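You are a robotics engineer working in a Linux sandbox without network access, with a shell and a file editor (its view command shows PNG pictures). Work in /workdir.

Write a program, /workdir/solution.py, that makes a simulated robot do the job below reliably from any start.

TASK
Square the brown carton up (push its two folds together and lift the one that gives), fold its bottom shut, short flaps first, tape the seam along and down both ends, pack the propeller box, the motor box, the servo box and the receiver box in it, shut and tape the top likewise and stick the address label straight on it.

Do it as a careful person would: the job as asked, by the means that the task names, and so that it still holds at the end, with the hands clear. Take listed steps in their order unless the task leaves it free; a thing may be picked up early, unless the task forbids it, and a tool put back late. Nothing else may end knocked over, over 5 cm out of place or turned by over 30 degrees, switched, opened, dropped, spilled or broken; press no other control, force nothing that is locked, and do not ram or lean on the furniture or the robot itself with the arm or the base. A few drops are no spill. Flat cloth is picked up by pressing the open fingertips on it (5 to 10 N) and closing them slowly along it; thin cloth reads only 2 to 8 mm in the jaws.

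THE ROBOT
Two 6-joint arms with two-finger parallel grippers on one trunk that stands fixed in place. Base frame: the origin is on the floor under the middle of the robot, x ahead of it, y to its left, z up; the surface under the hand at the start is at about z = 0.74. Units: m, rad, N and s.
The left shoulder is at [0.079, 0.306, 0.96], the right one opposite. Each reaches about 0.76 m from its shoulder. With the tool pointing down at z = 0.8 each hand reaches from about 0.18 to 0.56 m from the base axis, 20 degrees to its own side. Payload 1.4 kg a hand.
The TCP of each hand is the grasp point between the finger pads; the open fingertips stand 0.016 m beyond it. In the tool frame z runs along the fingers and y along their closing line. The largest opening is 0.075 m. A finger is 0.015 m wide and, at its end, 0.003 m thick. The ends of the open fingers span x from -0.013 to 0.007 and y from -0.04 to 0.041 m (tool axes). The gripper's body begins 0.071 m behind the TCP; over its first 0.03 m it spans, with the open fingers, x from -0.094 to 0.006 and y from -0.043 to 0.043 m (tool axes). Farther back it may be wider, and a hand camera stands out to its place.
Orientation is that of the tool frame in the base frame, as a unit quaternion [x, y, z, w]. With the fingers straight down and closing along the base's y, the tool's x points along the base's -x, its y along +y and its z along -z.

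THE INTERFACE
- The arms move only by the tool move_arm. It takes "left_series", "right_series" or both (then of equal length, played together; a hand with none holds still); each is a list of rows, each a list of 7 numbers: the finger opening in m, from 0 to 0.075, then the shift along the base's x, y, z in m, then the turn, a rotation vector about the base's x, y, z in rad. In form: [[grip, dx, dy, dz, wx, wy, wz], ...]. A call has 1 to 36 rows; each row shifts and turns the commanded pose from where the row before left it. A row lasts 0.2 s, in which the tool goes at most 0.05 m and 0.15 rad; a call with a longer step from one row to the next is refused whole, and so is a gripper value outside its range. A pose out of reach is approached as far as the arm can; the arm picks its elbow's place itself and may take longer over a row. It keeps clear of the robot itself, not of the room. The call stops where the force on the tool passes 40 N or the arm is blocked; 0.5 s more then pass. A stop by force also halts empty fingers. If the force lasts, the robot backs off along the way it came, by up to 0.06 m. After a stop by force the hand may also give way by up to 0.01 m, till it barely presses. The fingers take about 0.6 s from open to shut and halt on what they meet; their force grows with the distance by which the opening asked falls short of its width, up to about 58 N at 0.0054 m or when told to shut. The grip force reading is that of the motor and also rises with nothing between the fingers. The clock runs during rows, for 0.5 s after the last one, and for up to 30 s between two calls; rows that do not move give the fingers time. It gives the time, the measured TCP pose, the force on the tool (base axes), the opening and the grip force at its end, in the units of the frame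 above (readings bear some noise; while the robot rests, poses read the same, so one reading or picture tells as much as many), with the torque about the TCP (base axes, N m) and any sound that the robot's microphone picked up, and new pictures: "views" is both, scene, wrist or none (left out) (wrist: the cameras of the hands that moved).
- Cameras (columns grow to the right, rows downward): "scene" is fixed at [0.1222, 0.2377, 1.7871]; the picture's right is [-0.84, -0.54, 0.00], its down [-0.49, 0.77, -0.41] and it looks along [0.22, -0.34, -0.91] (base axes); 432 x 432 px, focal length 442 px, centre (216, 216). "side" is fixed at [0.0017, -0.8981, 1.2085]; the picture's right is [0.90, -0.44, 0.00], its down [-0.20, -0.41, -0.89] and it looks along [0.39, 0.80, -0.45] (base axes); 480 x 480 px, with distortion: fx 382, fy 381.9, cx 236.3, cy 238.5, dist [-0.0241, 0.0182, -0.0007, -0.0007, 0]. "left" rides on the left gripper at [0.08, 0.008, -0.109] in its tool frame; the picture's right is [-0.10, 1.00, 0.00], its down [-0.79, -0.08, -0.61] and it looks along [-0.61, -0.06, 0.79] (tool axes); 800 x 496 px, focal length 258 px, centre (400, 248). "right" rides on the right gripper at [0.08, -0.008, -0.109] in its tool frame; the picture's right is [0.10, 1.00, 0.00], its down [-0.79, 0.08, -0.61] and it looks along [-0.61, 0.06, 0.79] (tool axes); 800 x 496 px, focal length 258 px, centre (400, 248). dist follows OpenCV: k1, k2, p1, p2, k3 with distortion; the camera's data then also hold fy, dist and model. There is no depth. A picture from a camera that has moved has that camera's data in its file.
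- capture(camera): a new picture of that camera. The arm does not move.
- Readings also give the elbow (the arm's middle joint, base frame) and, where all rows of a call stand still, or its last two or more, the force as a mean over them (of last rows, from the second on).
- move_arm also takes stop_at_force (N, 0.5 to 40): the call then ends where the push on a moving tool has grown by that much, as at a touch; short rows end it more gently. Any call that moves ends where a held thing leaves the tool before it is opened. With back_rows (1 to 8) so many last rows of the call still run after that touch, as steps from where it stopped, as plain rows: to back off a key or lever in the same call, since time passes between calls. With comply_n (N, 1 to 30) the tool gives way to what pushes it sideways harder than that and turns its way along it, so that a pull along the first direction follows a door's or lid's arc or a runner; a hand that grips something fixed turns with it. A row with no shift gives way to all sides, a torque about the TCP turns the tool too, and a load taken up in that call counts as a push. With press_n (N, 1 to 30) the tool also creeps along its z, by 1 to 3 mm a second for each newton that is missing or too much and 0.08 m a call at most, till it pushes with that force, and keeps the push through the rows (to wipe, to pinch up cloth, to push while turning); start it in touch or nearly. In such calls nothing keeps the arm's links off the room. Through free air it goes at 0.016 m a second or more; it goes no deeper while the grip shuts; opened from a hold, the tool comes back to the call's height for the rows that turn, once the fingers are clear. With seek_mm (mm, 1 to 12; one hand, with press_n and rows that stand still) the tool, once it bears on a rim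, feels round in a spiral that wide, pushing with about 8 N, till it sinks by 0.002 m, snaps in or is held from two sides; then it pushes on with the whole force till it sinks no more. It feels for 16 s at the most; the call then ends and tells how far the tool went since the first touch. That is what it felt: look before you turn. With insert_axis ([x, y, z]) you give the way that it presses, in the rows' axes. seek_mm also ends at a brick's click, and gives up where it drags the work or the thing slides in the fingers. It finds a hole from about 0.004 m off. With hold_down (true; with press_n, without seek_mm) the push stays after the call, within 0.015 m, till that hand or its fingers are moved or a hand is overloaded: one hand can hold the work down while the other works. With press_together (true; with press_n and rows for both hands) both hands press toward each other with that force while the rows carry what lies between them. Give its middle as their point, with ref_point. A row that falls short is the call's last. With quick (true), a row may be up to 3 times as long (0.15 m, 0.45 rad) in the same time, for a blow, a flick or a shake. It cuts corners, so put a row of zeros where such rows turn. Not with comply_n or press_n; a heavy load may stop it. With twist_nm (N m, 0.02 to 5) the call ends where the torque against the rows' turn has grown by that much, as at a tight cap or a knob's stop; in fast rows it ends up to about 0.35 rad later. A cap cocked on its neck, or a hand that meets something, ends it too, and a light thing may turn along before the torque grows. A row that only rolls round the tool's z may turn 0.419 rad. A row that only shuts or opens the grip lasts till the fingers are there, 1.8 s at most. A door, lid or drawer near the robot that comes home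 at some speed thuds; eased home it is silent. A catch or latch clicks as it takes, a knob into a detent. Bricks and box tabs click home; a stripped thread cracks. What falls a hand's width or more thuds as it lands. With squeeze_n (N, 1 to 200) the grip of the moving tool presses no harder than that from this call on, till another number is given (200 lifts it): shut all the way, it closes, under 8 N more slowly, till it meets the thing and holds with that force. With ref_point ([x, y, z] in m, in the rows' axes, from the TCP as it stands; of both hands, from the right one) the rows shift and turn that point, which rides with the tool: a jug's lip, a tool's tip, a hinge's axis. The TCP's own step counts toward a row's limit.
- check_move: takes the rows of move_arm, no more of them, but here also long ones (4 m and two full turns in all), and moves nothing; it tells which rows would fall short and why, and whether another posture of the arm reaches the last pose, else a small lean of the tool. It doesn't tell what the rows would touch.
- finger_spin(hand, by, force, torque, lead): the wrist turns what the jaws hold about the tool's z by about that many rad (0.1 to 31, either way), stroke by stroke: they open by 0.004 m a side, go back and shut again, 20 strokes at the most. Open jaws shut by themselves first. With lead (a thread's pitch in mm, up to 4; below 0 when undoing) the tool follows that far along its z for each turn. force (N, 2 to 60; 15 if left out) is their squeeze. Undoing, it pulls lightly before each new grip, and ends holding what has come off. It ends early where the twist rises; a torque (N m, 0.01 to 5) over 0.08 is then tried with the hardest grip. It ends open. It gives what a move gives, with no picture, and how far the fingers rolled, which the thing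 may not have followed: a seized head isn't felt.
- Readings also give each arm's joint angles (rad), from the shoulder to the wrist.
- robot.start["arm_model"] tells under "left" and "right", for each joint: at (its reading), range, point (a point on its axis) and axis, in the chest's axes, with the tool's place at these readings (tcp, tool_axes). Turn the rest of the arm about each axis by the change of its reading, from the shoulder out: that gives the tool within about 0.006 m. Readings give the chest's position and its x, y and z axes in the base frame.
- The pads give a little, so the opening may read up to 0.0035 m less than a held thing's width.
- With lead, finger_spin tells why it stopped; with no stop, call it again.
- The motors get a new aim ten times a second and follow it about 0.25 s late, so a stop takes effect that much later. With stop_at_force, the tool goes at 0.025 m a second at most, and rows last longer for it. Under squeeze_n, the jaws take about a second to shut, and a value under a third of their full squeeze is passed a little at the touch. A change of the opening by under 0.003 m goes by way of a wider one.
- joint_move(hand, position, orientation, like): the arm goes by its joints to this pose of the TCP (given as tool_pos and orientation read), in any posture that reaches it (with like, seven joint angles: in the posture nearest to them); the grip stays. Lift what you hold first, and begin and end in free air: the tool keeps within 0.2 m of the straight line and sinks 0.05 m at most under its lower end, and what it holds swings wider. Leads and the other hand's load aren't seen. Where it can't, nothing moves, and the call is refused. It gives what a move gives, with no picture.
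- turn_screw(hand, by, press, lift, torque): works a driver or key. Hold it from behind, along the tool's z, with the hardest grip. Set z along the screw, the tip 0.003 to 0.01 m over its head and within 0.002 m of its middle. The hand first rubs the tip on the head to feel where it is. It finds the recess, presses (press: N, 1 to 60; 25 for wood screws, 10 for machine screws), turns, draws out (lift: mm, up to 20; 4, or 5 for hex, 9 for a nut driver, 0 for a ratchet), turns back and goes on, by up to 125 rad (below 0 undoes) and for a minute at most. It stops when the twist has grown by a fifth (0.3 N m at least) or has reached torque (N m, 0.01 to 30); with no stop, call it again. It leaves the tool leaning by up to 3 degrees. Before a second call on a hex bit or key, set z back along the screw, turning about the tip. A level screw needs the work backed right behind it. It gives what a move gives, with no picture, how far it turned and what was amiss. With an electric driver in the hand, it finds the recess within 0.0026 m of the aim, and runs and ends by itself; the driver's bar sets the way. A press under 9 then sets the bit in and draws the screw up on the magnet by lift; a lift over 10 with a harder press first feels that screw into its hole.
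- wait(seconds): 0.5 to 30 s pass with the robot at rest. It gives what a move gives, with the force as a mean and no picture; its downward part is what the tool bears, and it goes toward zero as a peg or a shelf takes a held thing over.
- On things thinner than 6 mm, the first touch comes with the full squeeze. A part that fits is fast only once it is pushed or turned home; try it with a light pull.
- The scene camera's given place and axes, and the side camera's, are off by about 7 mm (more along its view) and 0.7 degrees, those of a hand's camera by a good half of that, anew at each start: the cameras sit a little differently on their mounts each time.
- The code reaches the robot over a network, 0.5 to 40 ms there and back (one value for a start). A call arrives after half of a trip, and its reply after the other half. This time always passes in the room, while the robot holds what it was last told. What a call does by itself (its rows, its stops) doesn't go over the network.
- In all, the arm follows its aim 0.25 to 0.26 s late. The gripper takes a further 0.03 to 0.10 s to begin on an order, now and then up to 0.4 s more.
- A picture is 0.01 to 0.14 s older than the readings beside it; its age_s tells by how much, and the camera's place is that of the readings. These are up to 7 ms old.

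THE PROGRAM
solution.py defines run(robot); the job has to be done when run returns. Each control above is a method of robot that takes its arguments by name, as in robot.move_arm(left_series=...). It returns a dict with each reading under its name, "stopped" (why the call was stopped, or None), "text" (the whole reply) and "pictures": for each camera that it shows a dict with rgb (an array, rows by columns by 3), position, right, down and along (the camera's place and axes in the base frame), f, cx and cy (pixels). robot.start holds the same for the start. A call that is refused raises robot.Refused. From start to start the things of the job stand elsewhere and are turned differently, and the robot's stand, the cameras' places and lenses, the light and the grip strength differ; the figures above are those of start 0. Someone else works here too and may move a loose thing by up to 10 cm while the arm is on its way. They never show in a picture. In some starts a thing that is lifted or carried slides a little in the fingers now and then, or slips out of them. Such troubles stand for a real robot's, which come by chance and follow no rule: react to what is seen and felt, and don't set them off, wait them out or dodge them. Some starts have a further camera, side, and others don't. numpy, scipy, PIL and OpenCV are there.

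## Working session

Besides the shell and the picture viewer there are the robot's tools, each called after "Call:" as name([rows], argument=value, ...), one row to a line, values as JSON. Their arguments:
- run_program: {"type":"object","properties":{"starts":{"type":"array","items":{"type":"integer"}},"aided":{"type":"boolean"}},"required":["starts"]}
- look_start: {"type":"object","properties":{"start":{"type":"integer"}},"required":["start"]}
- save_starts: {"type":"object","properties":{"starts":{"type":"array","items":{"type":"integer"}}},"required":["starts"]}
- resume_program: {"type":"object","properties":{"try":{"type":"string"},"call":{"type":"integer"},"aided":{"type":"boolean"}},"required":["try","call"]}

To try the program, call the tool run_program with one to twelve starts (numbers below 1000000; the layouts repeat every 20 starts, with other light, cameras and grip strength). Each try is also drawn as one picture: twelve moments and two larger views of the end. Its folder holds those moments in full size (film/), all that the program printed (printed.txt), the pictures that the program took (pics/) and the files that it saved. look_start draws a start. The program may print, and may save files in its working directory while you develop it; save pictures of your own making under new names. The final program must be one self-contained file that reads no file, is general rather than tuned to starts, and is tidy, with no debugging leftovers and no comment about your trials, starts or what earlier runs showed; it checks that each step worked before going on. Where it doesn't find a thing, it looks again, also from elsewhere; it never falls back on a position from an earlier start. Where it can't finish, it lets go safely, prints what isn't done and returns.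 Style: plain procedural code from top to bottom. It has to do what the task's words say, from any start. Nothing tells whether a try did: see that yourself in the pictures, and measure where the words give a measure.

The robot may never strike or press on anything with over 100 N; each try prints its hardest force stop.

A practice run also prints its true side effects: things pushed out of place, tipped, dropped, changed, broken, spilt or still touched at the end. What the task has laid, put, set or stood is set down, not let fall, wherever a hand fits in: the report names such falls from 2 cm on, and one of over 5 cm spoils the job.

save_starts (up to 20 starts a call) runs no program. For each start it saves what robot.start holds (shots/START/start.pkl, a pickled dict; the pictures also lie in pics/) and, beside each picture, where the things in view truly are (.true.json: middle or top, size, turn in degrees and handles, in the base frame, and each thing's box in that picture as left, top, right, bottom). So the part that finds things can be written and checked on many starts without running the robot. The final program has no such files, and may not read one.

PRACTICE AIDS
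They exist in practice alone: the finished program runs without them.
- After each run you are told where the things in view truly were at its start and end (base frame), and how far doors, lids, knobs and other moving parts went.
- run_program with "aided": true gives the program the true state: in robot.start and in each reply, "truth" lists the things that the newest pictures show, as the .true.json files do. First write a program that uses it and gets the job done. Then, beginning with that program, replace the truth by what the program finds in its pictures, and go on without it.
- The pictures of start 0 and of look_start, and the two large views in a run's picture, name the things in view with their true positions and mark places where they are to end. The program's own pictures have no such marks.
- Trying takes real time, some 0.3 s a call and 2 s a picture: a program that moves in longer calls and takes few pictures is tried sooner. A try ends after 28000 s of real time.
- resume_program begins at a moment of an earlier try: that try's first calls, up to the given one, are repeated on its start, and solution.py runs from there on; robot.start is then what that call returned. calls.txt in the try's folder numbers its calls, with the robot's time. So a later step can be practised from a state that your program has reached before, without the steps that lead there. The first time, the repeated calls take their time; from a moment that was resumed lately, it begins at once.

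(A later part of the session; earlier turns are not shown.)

```bash
cd /workdir/dev; ./G 080_start161 835 880 | grep -v "settle\|withdraw\|park\|rest<\|guess" | cut -c1-190; echo; ./G 080_start182 555 617 | grep -v "settle\|withdraw\|park\|rest<" | cut -c1-210
```

```text
  > taped [ 0.426 -0.905 -0.   ] 1.0
#837 t=1458 <module><_run_code 
== MARK 11 stick the label on: call 837 t=1458 wall 1692 cpu 175
#838 t=1460 travel<find L e=-7,2,-1 a=1 F=-3,-0,-1 g=0.1 
  > spot label [ 0.535  0.246 -0.237] 1.09 0.93 [0.001 0.001 0.011] | err [4. 3.] -1 z 0.075 age 0
  > pitch (10, 90)
#842 t=1468 travel<hover L e=-3,3,-1 a=2 F=0,-1,2 g=50.0 
  > show at tab mid 0.406 -0.158 0.052 yaw -64 tilt 90 BT=90 FB=90 FT=90 LT=90 LW=88 RT=90
  > spot label [ 0.524  0.249 -0.23 ] 0.99 0.88 [0.002 0.001 0.009] | err [-7.  6.] -0 z 0.075 age 0
Trouble: the label has moved
  > TROUBLE the label has moved @ require<peel<stick_label<attempt
  > show trouble mid 0.406 -0.158 0.052 yaw -64 tilt 90 BT=90 FT=90 LT=90 LW=88 RT=90
#861 t=1487 travel<see_carton L e=-4,5,-0 a=2 F=-3,1,-1 g=64.6 
#862 t=1491 travel<see_carton R e=-2,4,1 a=2 F=1,0,1 g=66.8 
  > carton 0.407 -0.154 yaw 25.2 sh 4 up [90 90 90 90] lo [90 90 90 90]  share 0.77 | TRUE mid 0.406 -0.158 0.052 yaw -64 tilt 90 BT=90 FT=90 LT=90 LW=88 RT=90
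#868 t=1501 travel<find L e=-3,3,-2 a=1 F=-1,-0,0 g=64.6 
  > spot label [ 0.534  0.248 -0.229] 1.16 0.96 [0.002 0.001 0.01 ] | err [3. 5.] -0 z 0.075 age 0
  > pitch (10, 90)
#872 t=1510 travel<hover L e=-1,2,-2 a=2 F=0,-0,-3 g=50.0 
  > show at tab mid 0.406 -0.158 0.052 yaw -64 tilt 90 BT=90 FB=90 FT=90 LT=90 LW=88 RT=90
  > spot label [ 0.524  0.249 -0.229] 0.96 0.90 [0.002 0.001 0.009] | err [-7.  6.] -0 z 0.075 age 0
Trouble: the label has moved
  > TROUBLE the label has moved @ require<peel<stick_label<attempt
  > show trouble mid 0.406 -0.158 0.052 yaw -64 tilt 90 BT=90 FT=90 LT=90 LW=88 RT=90

    guess 0.391 -0.128 yaw 27.6 sh 3 up [1 0 7 0] lo [90 90 90 90]  -> 0.396 -0.125 yaw 27.0 sh 3 up [0 0 8 0] lo [90 90 90 90]  0.73 2.43
    guess 0.391 -0.128 yaw 27.6 sh 3 up [1 0 7 0] lo [90 90 90 90]  -> 0.396 -0.125 yaw 27.0 sh 3 up [0 0 8 0] lo [90 90 90 90]  0.73 2.43
  > carton 0.396 -0.125 yaw 27.0 sh 3 up [0 0 8 0] lo [90 90 90 90]  share 0.73 | TRUE mid 0.393 -0.126 0.052 yaw -63 tilt 90 BB=90 LW=88 RB=90
#560 t=972 <module><_run_code 
== MARK 8 fold the top's short flaps: call 560 t=972 wall 1169 cpu 144
#561 t=974 travel<hover R e=-5,-4,-1 a=2 F=0,0,2 g=26.3 
#565 t=980 travel<hover L e=-3,3,-1 a=2 F=-0,0,1 g=0.0 
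  > bare 0
#568 t=986 bend<fold_short L e=7,-12,11 a=4 F=0,0,3 g=0.0 R e=-7,13,1 a=4 F=-4,2,1 g=0.0 
#569 t=996 fold_short<short_flaps 
#570 t=999 bend<fold_short L e=-3,1,-2 a=1 F=2,-3,-0 g=0.0 R e=-3,-4,-3 a=2 F=2,-0,1 g=0.0 
#571 t=1001 travel<see_carton L e=9,-2,4 a=2 F=0,0,-1 g=0.0 
#572 t=1004 travel<see_carton R e=-2,-3,1 a=2 F=1,-1,1 g=0.0 
    guess 0.396 -0.125 yaw 27.0 sh 3 up [ 0  0 60 80] lo [90 90 90 90]  -> 0.394 -0.121 yaw 26.4 sh 3 up [ 0  0 60 80] lo [90 90 90 90]  0.71 2.46
    guess 0.396 -0.125 yaw 27.0 sh 3 up [0 0 8 0] lo [90 90 90 90]  -> 0.394 -0.123 yaw 26.1 sh 3 up [ 0 -1 18  2] lo [90 90 90 90]  0.73 2.38
    guess 0.396 -0.125 yaw 27.0 sh 3 up [ 0  0 60 80] lo [90 90 90 90]  -> 0.394 -0.121 yaw 26.4 sh 3 up [ 0  0 60 80] lo [90 90 90 90]  0.71 2.46
    guess 0.396 -0.125 yaw 27.0 sh 3 up [0 0 8 0] lo [90 90 90 90]  -> 0.394 -0.122 yaw 26.2 sh 3 up [ 0  0 18 35] lo [90 90 90 90]  0.79 2.55
  > carton 0.394 -0.122 yaw 26.2 sh 3 up [ 0  0 18 35] lo [90 90 90 90]  share 0.79 | TRUE mid 0.390 -0.123 0.052 yaw -63 tilt 90 BB=90 LT=56 LW=88 RB=90 RT=79
Trouble: a short flap still stands up
  > TROUBLE a short flap still stands up @ require<short_flaps<attempt
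  > show trouble mid 0.390 -0.123 0.052 yaw -63 tilt 90 BB=90 RB=90 RT=79
#590 t=1029 travel<see_carton L e=-3,4,-2 a=2 F=-1,-0,0 g=15.2 
#591 t=1032 travel<see_carton R e=-1,-2,-3 a=2 F=2,-1,2 g=14.9 
    guess 0.394 -0.122 yaw 26.2 sh 3 up [ 0  0 18 35] lo [90 90 90 90]  -> 0.394 -0.122 yaw 26.2 sh 3 up [ 0  0 19 37] lo [90 90 90 90]  0.79 2.51
  > carton 0.394 -0.122 yaw 26.2 sh 3 up [ 0  0 19 37] lo [90 90 90 90]  share 0.79 | TRUE mid 0.390 -0.123 0.052 yaw -63 tilt 90 BB=90 FB=90 LT=56 LW=88 RB=90 RT=79
#597 t=1042 travel<hover R e=-2,-6,-1 a=2 F=1,-0,2 g=0.0 
#600 t=1048 travel<hover L e=-2,5,-6 a=2 F=0,-0,1 g=0.1 
  > bare 0
#605 t=1055 bend<fold_short L e=9,-10,8 a=4 F=-1,2,3 g=0.1 R e=-6,9,1 a=3 F=-4,0,2 g=0.0 
#606 t=1065 fold_short<short_flaps 
#607 t=1068 bend<fold_short L e=-1,3,-4 a=1 F=2,-2,-0 g=0.1 R e=-1,-3,-2 a=2 F=3,0,-0 g=0.0 
#608 t=1070 travel<see_carton L e=10,-1,3 a=3 F=-0,0,-1 g=0.1 
#609 t=1073 travel<see_carton R e=2,-3,-0 a=2 F=2,-1,2 g=0.0 
    guess 0.394 -0.122 yaw 26.2 sh 3 up [ 0  0 60 80] lo [90 90 90 90]  -> 0.394 -0.121 yaw 26.3 sh 3 up [ 0  1 60 80] lo [90 90 90 90]  0.73 2.48
    guess 0.394 -0.122 yaw 26.2 sh 3 up [ 0  0 19 37] lo [90 90 90 90]  -> 0.394 -0.122 yaw 26.0 sh 3 up [ 0  0 20 36] lo [90 90 90 90]  0.81 2.58
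  > carton 0.394 -0.122 yaw 26.0 sh 3 up [ 0  0 20 36] lo [90 90 90 90]  share 0.81 | TRUE mid 0.390 -0.123 0.052 yaw -63 tilt 90 BB=90 FB=90 LT=58 LW=88 RB=90 RT=79
Trouble: a short flap still stands up
  > TROUBLE a short flap still stands up @ require<short_flaps<attempt
  > show trouble mid 0.390 -0.123 0.052 yaw -63 tilt 90 BB=90 RB=90 RT=79
```

```bash
cd /workdir/dev; for s in 161 164 190 195; do echo == $s; ./G 080_start$s | grep "taped\|snap\|left end\|Trouble\|!" | cut -c1-170; done; ./G 080_start190 52 66 | cut -c1-190
```

```text
== 161
#303 t=543 roll<tape_on R e=24,-26,-5 a=16 F=7,-8,-4 g=21.9  !['rip']
#307 t=545 roll<tape_on R e=24,-26,-9 a=16 F=5,-8,-7 g=21.9  !['rip']
#308 t=547 roll<tape_on R e=20,-20,-3 a=11 F=4,-7,-5 g=21.9  !['rip']
#309 t=548 roll<tape_on R e=19,-18,-3 a=10 F=4,-4,-4 g=21.9  !['rip']
#313 t=555 roll<tape_on R e=9,1,25 a=6 F=2,-1,7 g=21.9  !['rip, rip']
#314 t=556 roll<tape_on R e=9,1,28 a=6 F=3,-0,6 g=21.9  !['rip']
316  > left end 36 [-0.019 -0.777 -0.629]
#317 t=567 roll<tape_off R e=5,0,19 a=4 F=1,-2,4 g=21.9  !['rip, rip, rip']
#318 t=571 roll<tape_off R e=2,-9,-0 a=6 F=0,-3,2 g=21.9  !['rip, rip']
#322 t=579 roll<tape_off R e=2,-6,2 a=5 F=0,-3,0 g=21.9  !['rip']
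#323 t=580 roll<tape_off R e=2,-6,0 a=5 F=1,-3,1 g=21.9  !['rip']
#327 t=585 roll<tape_off R e=-9,28,-4 a=16 F=-4,4,-4 g=21.9  !['rip']
#329 t=587 roll<tape_off R e=-11,29,-0 a=15 F=-8,7,0 g=21.9  !['rip']
#336 t=600 roll<tape_off R e=-1,0,-7 a=2 F=-0,-1,-7 g=21.9  !['snap']
357  > taped [0. 0. 1.] 1.0
357  > taped [-0.604  0.797  0.   ] 1.0
357  > taped [ 0.604 -0.797 -0.   ] None
360  > taped [ 0.604 -0.797 -0.   ] 1.0
#696 t=1204 roll<tape_on R e=18,-28,-4 a=15 F=4,-9,-5 g=22.0  !['rip']
#699 t=1205 roll<tape_on R e=18,-26,-5 a=16 F=2,-7,-6 g=22.0  !['rip']
#703 t=1213 roll<tape_on R e=6,2,17 a=4 F=2,-1,6 g=22.0  !['rip']
#704 t=1215 roll<tape_on R e=10,3,24 a=6 F=3,-2,6 g=22.0  !['rip']
#705 t=1217 roll<tape_on R e=10,2,26 a=6 F=3,-1,5 g=22.0  !['rip']
707  > left end 36 [-0.005 -0.848 -0.53 ]
#708 t=1226 roll<tape_off R e=4,-2,9 a=3 F=0,-3,5 g=22.0  !['rip, rip']
#709 t=1231 roll<tape_off R e=-1,-8,-5 a=7 F=0,-3,3 g=22.0  !['rip, rip, rip']
#716 t=1241 roll<tape_off R e=-1,1,-6 a=1 F=-0,-4,-4 g=22.0  !['snap, rip']
#726 t=1257 roll<tape_off R e=-3,4,-5 a=1 F=-0,5,-3 g=22.1  !['snap']
742Trouble: no whole strip covers the seam and both ends
#779 t=1349 roll<tape_on R e=21,-29,-0 a=16 F=6,-10,-4 g=21.9  !['rip']
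#783 t=1351 roll<tape_on R e=21,-29,-3 a=16 F=4,-6,-7 g=22.0  !['rip']
#784 t=1353 roll<tape_on R e=15,-20,3 a=10 F=5,-8,-2 g=22.0  !['rip']
#787 t=1358 roll<tape_on R e=6,2,16 a=4 F=2,-3,6 g=21.9  !['rip']
#788 t=1360 roll<tape_on R e=8,1,24 a=6 F=3,-0,5 g=21.9  !['rip']
#789 t=1362 roll<tape_on R e=11,2,25 a=6 F=1,-1,6 g=21.9  !['rip']
791  > left end 36 [-0.134 -0.837 -0.53 ]
#792 t=1372 roll<tape_off R e=4,0,14 a=3 F=0,-2,4 g=21.9  !['rip, rip, rip']
#793 t=1376 roll<tape_off R e=0,-8,-2 a=5 F=-0,-3,3 g=21.9  !['rip, rip']
#798 t=1384 roll<tape_off R e=1,-3,1 a=4 F=-0,-2,1 g=21.9  !['rip']
#799 t=1385 roll<tape_off R e=1,-2,2 a=3 F=0,-3,1 g=21.9  !['rip']
#802 t=1390 roll<tape_off R e=-7,31,-2 a=17 F=-5,8,-2 g=21.9  !['rip']
#804 t=1392 roll<tape_off R e=-6,33,1 a=16 F=-7,9,1 g=21.9  !['rip']
#810 t=1402 roll<tape_off R e=-2,5,-4 a=1 F=0,4,-3 g=21.9  !['snap']
833  > taped [0. 0. 1.] 1.0
833  > taped [-0.426  0.905  0.   ] 1.0
833  > taped [ 0.426 -0.905 -0.   ] None
836  > taped [ 0.426 -0.905 -0.   ] 1.0
848Trouble: the label has moved
877Trouble: the label has moved
906Trouble: the label has moved
== 164
#315 t=535 roll<tape_on R e=23,-26,-5 a=17 F=7,-8,-3 g=22.2  !['rip']
#319 t=537 roll<tape_on R e=23,-25,-7 a=17 F=4,-6,-6 g=22.2  !['rip']
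#320 t=538 roll<tape_on R e=18,-20,-3 a=12 F=6,-6,-4 g=22.2  !['rip']
#322 t=540 roll<tape_on R e=9,-10,-7 a=5 F=1,0,-5 g=22.2  !['rip']
#325 t=546 roll<tape_on R e=10,0,25 a=7 F=2,-2,7 g=22.2  !['rip, rip']
#326 t=548 roll<tape_on R e=10,2,28 a=7 F=2,-0,6 g=22.2  !['rip']
328  > left end 36 [-0.033 -0.776 -0.629]
#329 t=558 roll<tape_off R e=5,1,17 a=4 F=1,-2,6 g=22.2  !['rip, rip, rip']
#330 t=562 roll<tape_off R e=3,-9,-3 a=7 F=-0,-2,2 g=22.2  !['rip, rip']
#334 t=570 roll<tape_off R e=2,-6,-2 a=7 F=2,-3,1 g=22.2  !['rip']
#335 t=571 roll<tape_off R e=2,-6,-2 a=6 F=1,-3,2 g=22.2  !['rip']
#346 t=588 roll<tape_off R e=-1,3,-7 a=1 F=-1,3,-4 g=22.2  !['snap']
369  > taped [0. 0. 1.] 0.9583
369  > taped [-0.613  0.79   0.   ] 0.0
372  > taped [-0.613  0.79   0.   ] 0.0
372Trouble: no whole strip covers the seam and both ends
398  > taped [0. 0. 1.] 0.9167
398  > taped [-0.614  0.789  0.   ] None
401  > taped [-0.614  0.789  0.   ] 0.0
#422 t=721 roll<tape_on R e=28,-27,-8 a=18 F=5,-7,-6 g=21.7  !['rip']
#424 t=724 roll<tape_on R e=23,-22,-2 a=13 F=7,-7,-5 g=21.7  !['rip']
#426 t=725 roll<tape_on R e=22,-21,-3 a=12 F=4,-4,-4 g=21.7  !['rip']
#429 t=730 roll<tape_on R e=4,2,15 a=3 F=2,-1,6 g=21.6  !['rip']
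#430 t=732 roll<tape_on R e=9,0,22 a=6 F=2,-1,6 g=21.6  !['rip']
#431 t=734 roll<tape_on R e=11,1,25 a=7 F=1,-1,6 g=21.6  !['rip']
433  > left end 36 [ 0.04  -0.776 -0.629]
#434 t=744 roll<tape_off R e=7,3,25 a=6 F=-0,-0,6 g=21.6  !['rip, rip']
#435 t=748 roll<tape_off R e=3,-8,0 a=6 F=-0,-3,3 g=21.6  !['rip, rip, rip']
#439 t=756 roll<tape_off R e=4,-8,-1 a=7 F=0,-2,2 g=21.6  !['rip']
#440 t=757 roll<tape_off R e=2,-5,-0 a=5 F=0,-2,2 g=21.6  !['rip']
#443 t=762 roll<tape_off R e=-9,25,-2 a=14 F=-4,5,-1 g=21.6  !['rip']
#445 t=764 roll<tape_off R e=-9,24,-0 a=13 F=-7,6,0 g=21.6  !['rip']
#452 t=777 roll<tape_off R e=-1,0,-7 a=1 F=-0,-1,-6 g=21.6  !['snap']
472  > taped [0. 0. 1.] 1.0
472  > taped [-0.635  0.772  0.   ] 1.0
472  > taped [ 0.635 -0.772 -0.   ] None
474  > taped [ 0.635 -0.772 -0.   ] None
476  > taped [ 0.635 -0.772 -0.   ] None
479  > taped [ 0.635 -0.772 -0.   ] 1.0
#546 t=957 lower<stow R e=6,4,3 a=1 F=-1,-0,2 g=34.8  !['']
#547 t=959 release<stow R e=7,5,3 a=2 F=-1,-1,2 g=47.9  !['']
#548 t=962 stow<pack R e=4,2,-3 a=1 F=-0,-0,-1 g=47.9  !['']
753Trouble: stopped in row 22 (right hand): the held thing left the tool; the commanded pose is now the measured one
#832 t=1444 roll<tape_on R e=20,-28,-1 a=16 F=4,-10,-4 g=21.9  !['rip']
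#836 t=1446 roll<tape_on R e=19,-27,-3 a=16 F=5,-7,-7 g=21.9  !['rip']
#837 t=1448 roll<tape_on R e=14,-20,5 a=10 F=4,-6,-1 g=21.9  !['rip']
#842 t=1456 roll<tape_on R e=10,-0,25 a=6 F=2,-1,4 g=21.9  !['rip, rip']
#843 t=1458 roll<tape_on R e=10,-0,26 a=6 F=1,-0,6 g=21.9  !['rip']
845  > left end 36 [-0.136 -0.765 -0.629]
#846 t=1468 roll<tape_off R e=5,-2,12 a=3 F=1,-3,2 g=21.9  !['rip, rip']
#847 t=1472 roll<tape_off R e=2,-9,-1 a=5 F=0,-4,4 g=21.9  !['rip, rip, rip']
#851 t=1480 roll<tape_off R e=2,-5,2 a=4 F=1,-3,1 g=21.9  !['rip']
#852 t=1481 roll<tape_off R e=2,-5,1 a=4 F=1,-3,2 g=21.9  !['rip']
#856 t=1487 roll<tape_off R e=-5,34,-1 a=19 F=-5,7,-1 g=21.9  !['rip']
#858 t=1489 roll<tape_off R e=-4,35,1 a=19 F=-5,11,2 g=21.9  !['rip']
#864 t=1499 roll<tape_off R e=-1,4,-1 a=2 F=-0,4,-3 g=21.9  !['snap']
885  > taped [0. 0. 1.] 1.0
885  > taped [-0.4    0.917  0.   ] 1.0
885  > taped [ 0.4   -0.917 -0.   ] None
888  > taped [ 0.4   -0.917 -0.   ] 1.0
== 190
63Trouble: stopped in row 1 (right hand): the force on the tool passed its limit at 40 N (the readings are from after the stop); the commanded pose is now the measured on
293Trouble: stopped in row 16 (right hand): the held thing left the tool; the commanded pose is now the measured one
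#358 t=600 roll<tape_on R e=23,-26,-7 a=16 F=5,-7,-6 g=21.4  !['rip']
#360 t=602 roll<tape_on R e=19,-21,-2 a=11 F=7,-7,-3 g=21.4  !['rip']
#362 t=604 roll<tape_on R e=17,-18,-2 a=10 F=4,-4,-0 g=21.4  !['rip']
#366 t=611 roll<tape_on R e=10,0,25 a=6 F=3,-2,6 g=21.4  !['rip, rip']
#367 t=612 roll<tape_on R e=10,1,27 a=7 F=2,-1,6 g=21.4  !['rip']
369  > left end 36 [-0.009 -0.777 -0.629]
#370 t=622 roll<tape_off R e=6,1,23 a=5 F=0,0,6 g=21.4  !['rip, rip, rip']
#371 t=626 roll<tape_off R e=3,-9,-2 a=7 F=0,-3,1 g=21.4  !['rip, rip']
#376 t=635 roll<tape_off R e=2,-7,-1 a=6 F=1,-2,2 g=21.4  !['rip']
#377 t=636 roll<tape_off R e=3,-7,-2 a=6 F=1,-4,2 g=21.4  !['rip']
#380 t=640 roll<tape_off R e=-9,28,-0 a=17 F=-5,7,-2 g=21.4  !['rip']
#382 t=643 roll<tape_off R e=-8,28,1 a=15 F=-4,6,2 g=21.4  !['rip']
#389 t=656 roll<tape_off R e=-1,2,-9 a=1 F=-0,0,-6 g=21.4  !['snap']
410  > taped [0. 0. 1.] 1.0
410  > taped [-0.591  0.806  0.   ] 1.0
410  > taped [ 0.591 -0.806 -0.   ] None
413  > taped [ 0.591 -0.806 -0.   ] 1.0
#486 t=836 lower<stow R e=6,3,5 a=2 F=0,0,3 g=35.2  !['']
#487 t=837 release<stow R e=7,4,4 a=2 F=-2,-1,1 g=48.1  !['']
#488 t=840 stow<pack R e=4,1,-3 a=1 F=-0,0,-1 g=48.1  !['']
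#741 t=1289 roll<tape_on R e=22,-29,-2 a=16 F=6,-9,-6 g=21.7  !['rip']
#747 t=1293 roll<tape_on R e=9,-11,-3 a=4 F=1,-0,-4 g=21.7  !['snap, rip']
#750 t=1300 roll<tape_on R e=12,-2,25 a=6 F=2,-1,5 g=21.7  !['rip']
#751 t=1302 roll<tape_on R e=14,-2,26 a=6 F=3,-0,6 g=21.7  !['rip']
753  > left end 36 [-0.116 -0.768 -0.629]
#754 t=1312 roll<tape_off R e=8,-4,14 a=3 F=1,-2,3 g=21.7  !['rip, rip']
#755 t=1316 roll<tape_off R e=4,-11,-2 a=6 F=1,-3,3 g=21.7  !['rip, rip, rip']
#762 t=1327 roll<tape_off R e=2,-3,-3 a=1 F=-0,-4,-3 g=21.7  !['rip']
#772 t=1343 roll<tape_off R e=1,-0,-4 a=1 F=0,4,-4 g=21.7  !['snap']
787Trouble: no whole strip covers the seam and both ends
#823 t=1432 roll<tape_on R e=23,-30,-0 a=18 F=7,-10,-5 g=21.8  !['rip']
#826 t=1433 roll<tape_on R e=23,-29,-2 a=18 F=5,-8,-7 g=21.8  !['snap, rip']
#828 t=1436 roll<tape_on R e=18,-23,2 a=13 F=6,-8,-5 g=21.9  !['rip']
#830 t=1437 roll<tape_on R e=14,-15,-1 a=8 F=1,-1,-5 g=21.9  !['rip']
#832 t=1442 roll<tape_on R e=6,2,17 a=3 F=3,-2,6 g=21.8  !['rip']
#833 t=1444 roll<tape_on R e=10,1,24 a=6 F=2,-2,6 g=21.8  !['rip']
#834 t=1446 roll<tape_on R e=11,1,26 a=6 F=1,-1,5 g=21.8  !['rip']
836  > left end 36 [-0.089 -0.772 -0.629]
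#837 t=1456 roll<tape_off R e=6,1,20 a=4 F=1,-0,6 g=21.8  !['rip, rip, rip']
#838 t=1460 roll<tape_off R e=1,-7,-1 a=6 F=-0,-4,2 g=21.8  !['rip, rip']
#843 t=1469 roll<tape_off R e=1,-5,3 a=4 F=-0,-3,4 g=21.8  !['rip']
#846 t=1474 roll<tape_off R e=-6,27,-3 a=14 F=-5,7,-2 g=21.8  !['rip']
#848 t=1476 roll<tape_off R e=-6,29,0 a=14 F=-7,7,0 g=21.8  !['rip']
#855 t=1489 roll<tape_off R e=-1,2,-8 a=1 F=0,-1,-6 g=21.8  !['snap']
877  > taped [0. 0. 1.] 1.0
877  > taped [-0.471  0.882  0.   ] 1.0
877  > taped [ 0.471 -0.882 -0.   ] None
880  > taped [ 0.471 -0.882 -0.   ] 1.0
== 195
262  > left end 36 [-0.011 -0.777 -0.629]
300  > taped [0. 0. 1.] 0.1667
303  > taped [0. 0. 1.] 0.1667
303Trouble: no whole strip covers the seam and both ends
329  > taped [0. 0. 1.] 0.2083
332  > taped [0. 0. 1.] 0.2083
#375 t=711 roll<tape_on R e=21,-23,-3 a=15 F=5,-8,-5 g=21.8  !['rip']
#379 t=713 roll<tape_on R e=21,-23,-6 a=15 F=5,-6,-8 g=21.8  !['rip']
#380 t=715 roll<tape_on R e=16,-18,-4 a=10 F=6,-5,-3 g=21.7  !['rip']
#381 t=716 roll<tape_on R e=16,-17,-4 a=10 F=4,-6,-4 g=21.7  !['rip']
#385 t=723 roll<tape_on R e=9,2,27 a=7 F=2,-1,6 g=21.7  !['rip, rip']
#386 t=725 roll<tape_on R e=10,2,28 a=7 F=2,-1,8 g=21.7  !['rip']
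388  > left end 32 [ 0.03  -0.848 -0.53 ]
#389 t=735 roll<tape_off R e=6,1,18 a=4 F=0,-2,3 g=21.7  !['rip, rip, rip']
#390 t=740 roll<tape_off R e=1,-8,-2 a=7 F=0,-3,4 g=21.7  !['rip, rip']
#395 t=748 roll<tape_off R e=2,-6,0 a=6 F=1,-3,2 g=21.7  !['rip']
#396 t=749 roll<tape_off R e=2,-4,1 a=5 F=1,-3,2 g=21.7  !['rip']
#399 t=754 roll<tape_off R e=-10,28,-4 a=16 F=-4,4,-4 g=21.7  !['rip']
#401 t=756 roll<tape_off R e=-9,29,0 a=15 F=-6,8,1 g=21.7  !['rip']
#408 t=769 roll<tape_off R e=-2,1,-8 a=1 F=0,0,-7 g=21.7  !['snap']
429  > taped [0. 0. 1.] 1.0
429  > taped [-0.516  0.856  0.   ] 1.0
429  > taped [ 0.516 -0.856 -0.   ] None
432  > taped [ 0.516 -0.856 -0.   ] 1.0
#778 t=1461 roll<tape_on R e=19,-26,-4 a=15 F=6,-9,-5 g=21.6  !['rip']
#782 t=1463 roll<tape_on R e=18,-26,-5 a=15 F=5,-6,-8 g=21.6  !['rip']
#783 t=1465 roll<tape_on R e=13,-18,2 a=9 F=4,-5,1 g=21.6  !['rip, rip']
#787 t=1472 roll<tape_on R e=9,0,25 a=6 F=2,-1,6 g=21.6  !['rip']
#788 t=1474 roll<tape_on R e=9,0,27 a=7 F=2,-0,7 g=21.6  !['rip']
790  > left end 36 [-0.084 -0.773 -0.629]
#791 t=1484 roll<tape_off R e=3,-1,15 a=4 F=0,-2,4 g=21.6  !['rip, rip, rip']
#792 t=1488 roll<tape_off R e=-1,-9,-1 a=6 F=-1,-4,2 g=21.6  !['rip, rip']
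#797 t=1496 roll<tape_off R e=1,-5,1 a=5 F=1,-3,1 g=21.6  !['rip']
#798 t=1498 roll<tape_off R e=1,-5,0 a=4 F=-0,-4,2 g=21.6  !['rip']
#802 t=1503 roll<tape_off R e=-9,32,-2 a=18 F=-5,7,-1 g=21.7  !['rip']
#804 t=1506 roll<tape_off R e=-10,31,-1 a=17 F=-7,9,1 g=21.6  !['rip']
#810 t=1516 roll<tape_off R e=-4,2,-6 a=1 F=-0,4,-3 g=21.6  !['snap']
830  > taped [0. 0. 1.] 1.0
830  > taped [-0.491  0.871  0.   ] 1.0
830  > taped [ 0.491 -0.871 -0.   ] None
833  > taped [ 0.491 -0.871 -0.   ] 1.0
#52 t=108 <module><_run_code 
== MARK 1 square the carton up: call 52 t=108 wall 264 cpu 46
  > room gun -0.02
  > move gun right (180, -10, 0) [ 0.28 -0.56 -0.  ] (180, -10, 0)
#53 t=110 travel<hover R e=-4,3,1 a=2 F=0,0,0 g=74.8 
#54 t=111 settle<hover R e=-2,3,-1 a=1 F=-2,-0,0 g=74.8 
#55 t=112 settle<hover R e=-1,1,-2 a=1 F=-1,0,0 g=74.8 
#56 t=113 settle<hover R e=-1,1,-3 a=1 F=2,-2,-0 g=74.8 
  > spot gun [ 0.351 -0.468 -0.271] 0.54 0.60 [0.002 0.002 0.005] | err [ 0. -3.] 0 z 0.029 age 0
#58 t=114 take<move R e=-3,0,1 a=1 F=-0,0,1 g=74.8 
#59 t=115 settle<take R e=-2,-1,0 a=0 F=-2,0,0 g=74.8 
#60 t=116 take<move R e=-4,2,4 a=1 F=-0,-1,10 g=74.7 
#61 t=117 settle<take R e=-5,6,6 a=3 F=-2,0,15 g=74.8 
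#62 t=118 settle<take R e=-7,10,7 a=3 F=-2,3,15 g=74.8 
#63 t=118 take<move R e=-6,9,10 a=3 F=-1,0,2 g=35.3  STOP row 1 (right hand): passed its limit at 40 N (the readings are from after the stop)
Trouble: stopped in row 1 (right hand): the force on the tool passed its limit at 40 N (the readings are from after the stop); the commanded pose is now the measured one
  > TROUBLE stopped in row 1 (right hand): the force on the tool passed its limit at 40 N (the readings are from after the stop); the commanded pose is now the measured one @ play<go<take<mo
  > show trouble mid 0.395 -0.179 0.007 yaw -108 tilt 0 
#66 t=119 withdraw<back_off L e=0,-1,0 a=0 F=-2,-0,-1 g=74.9 
```

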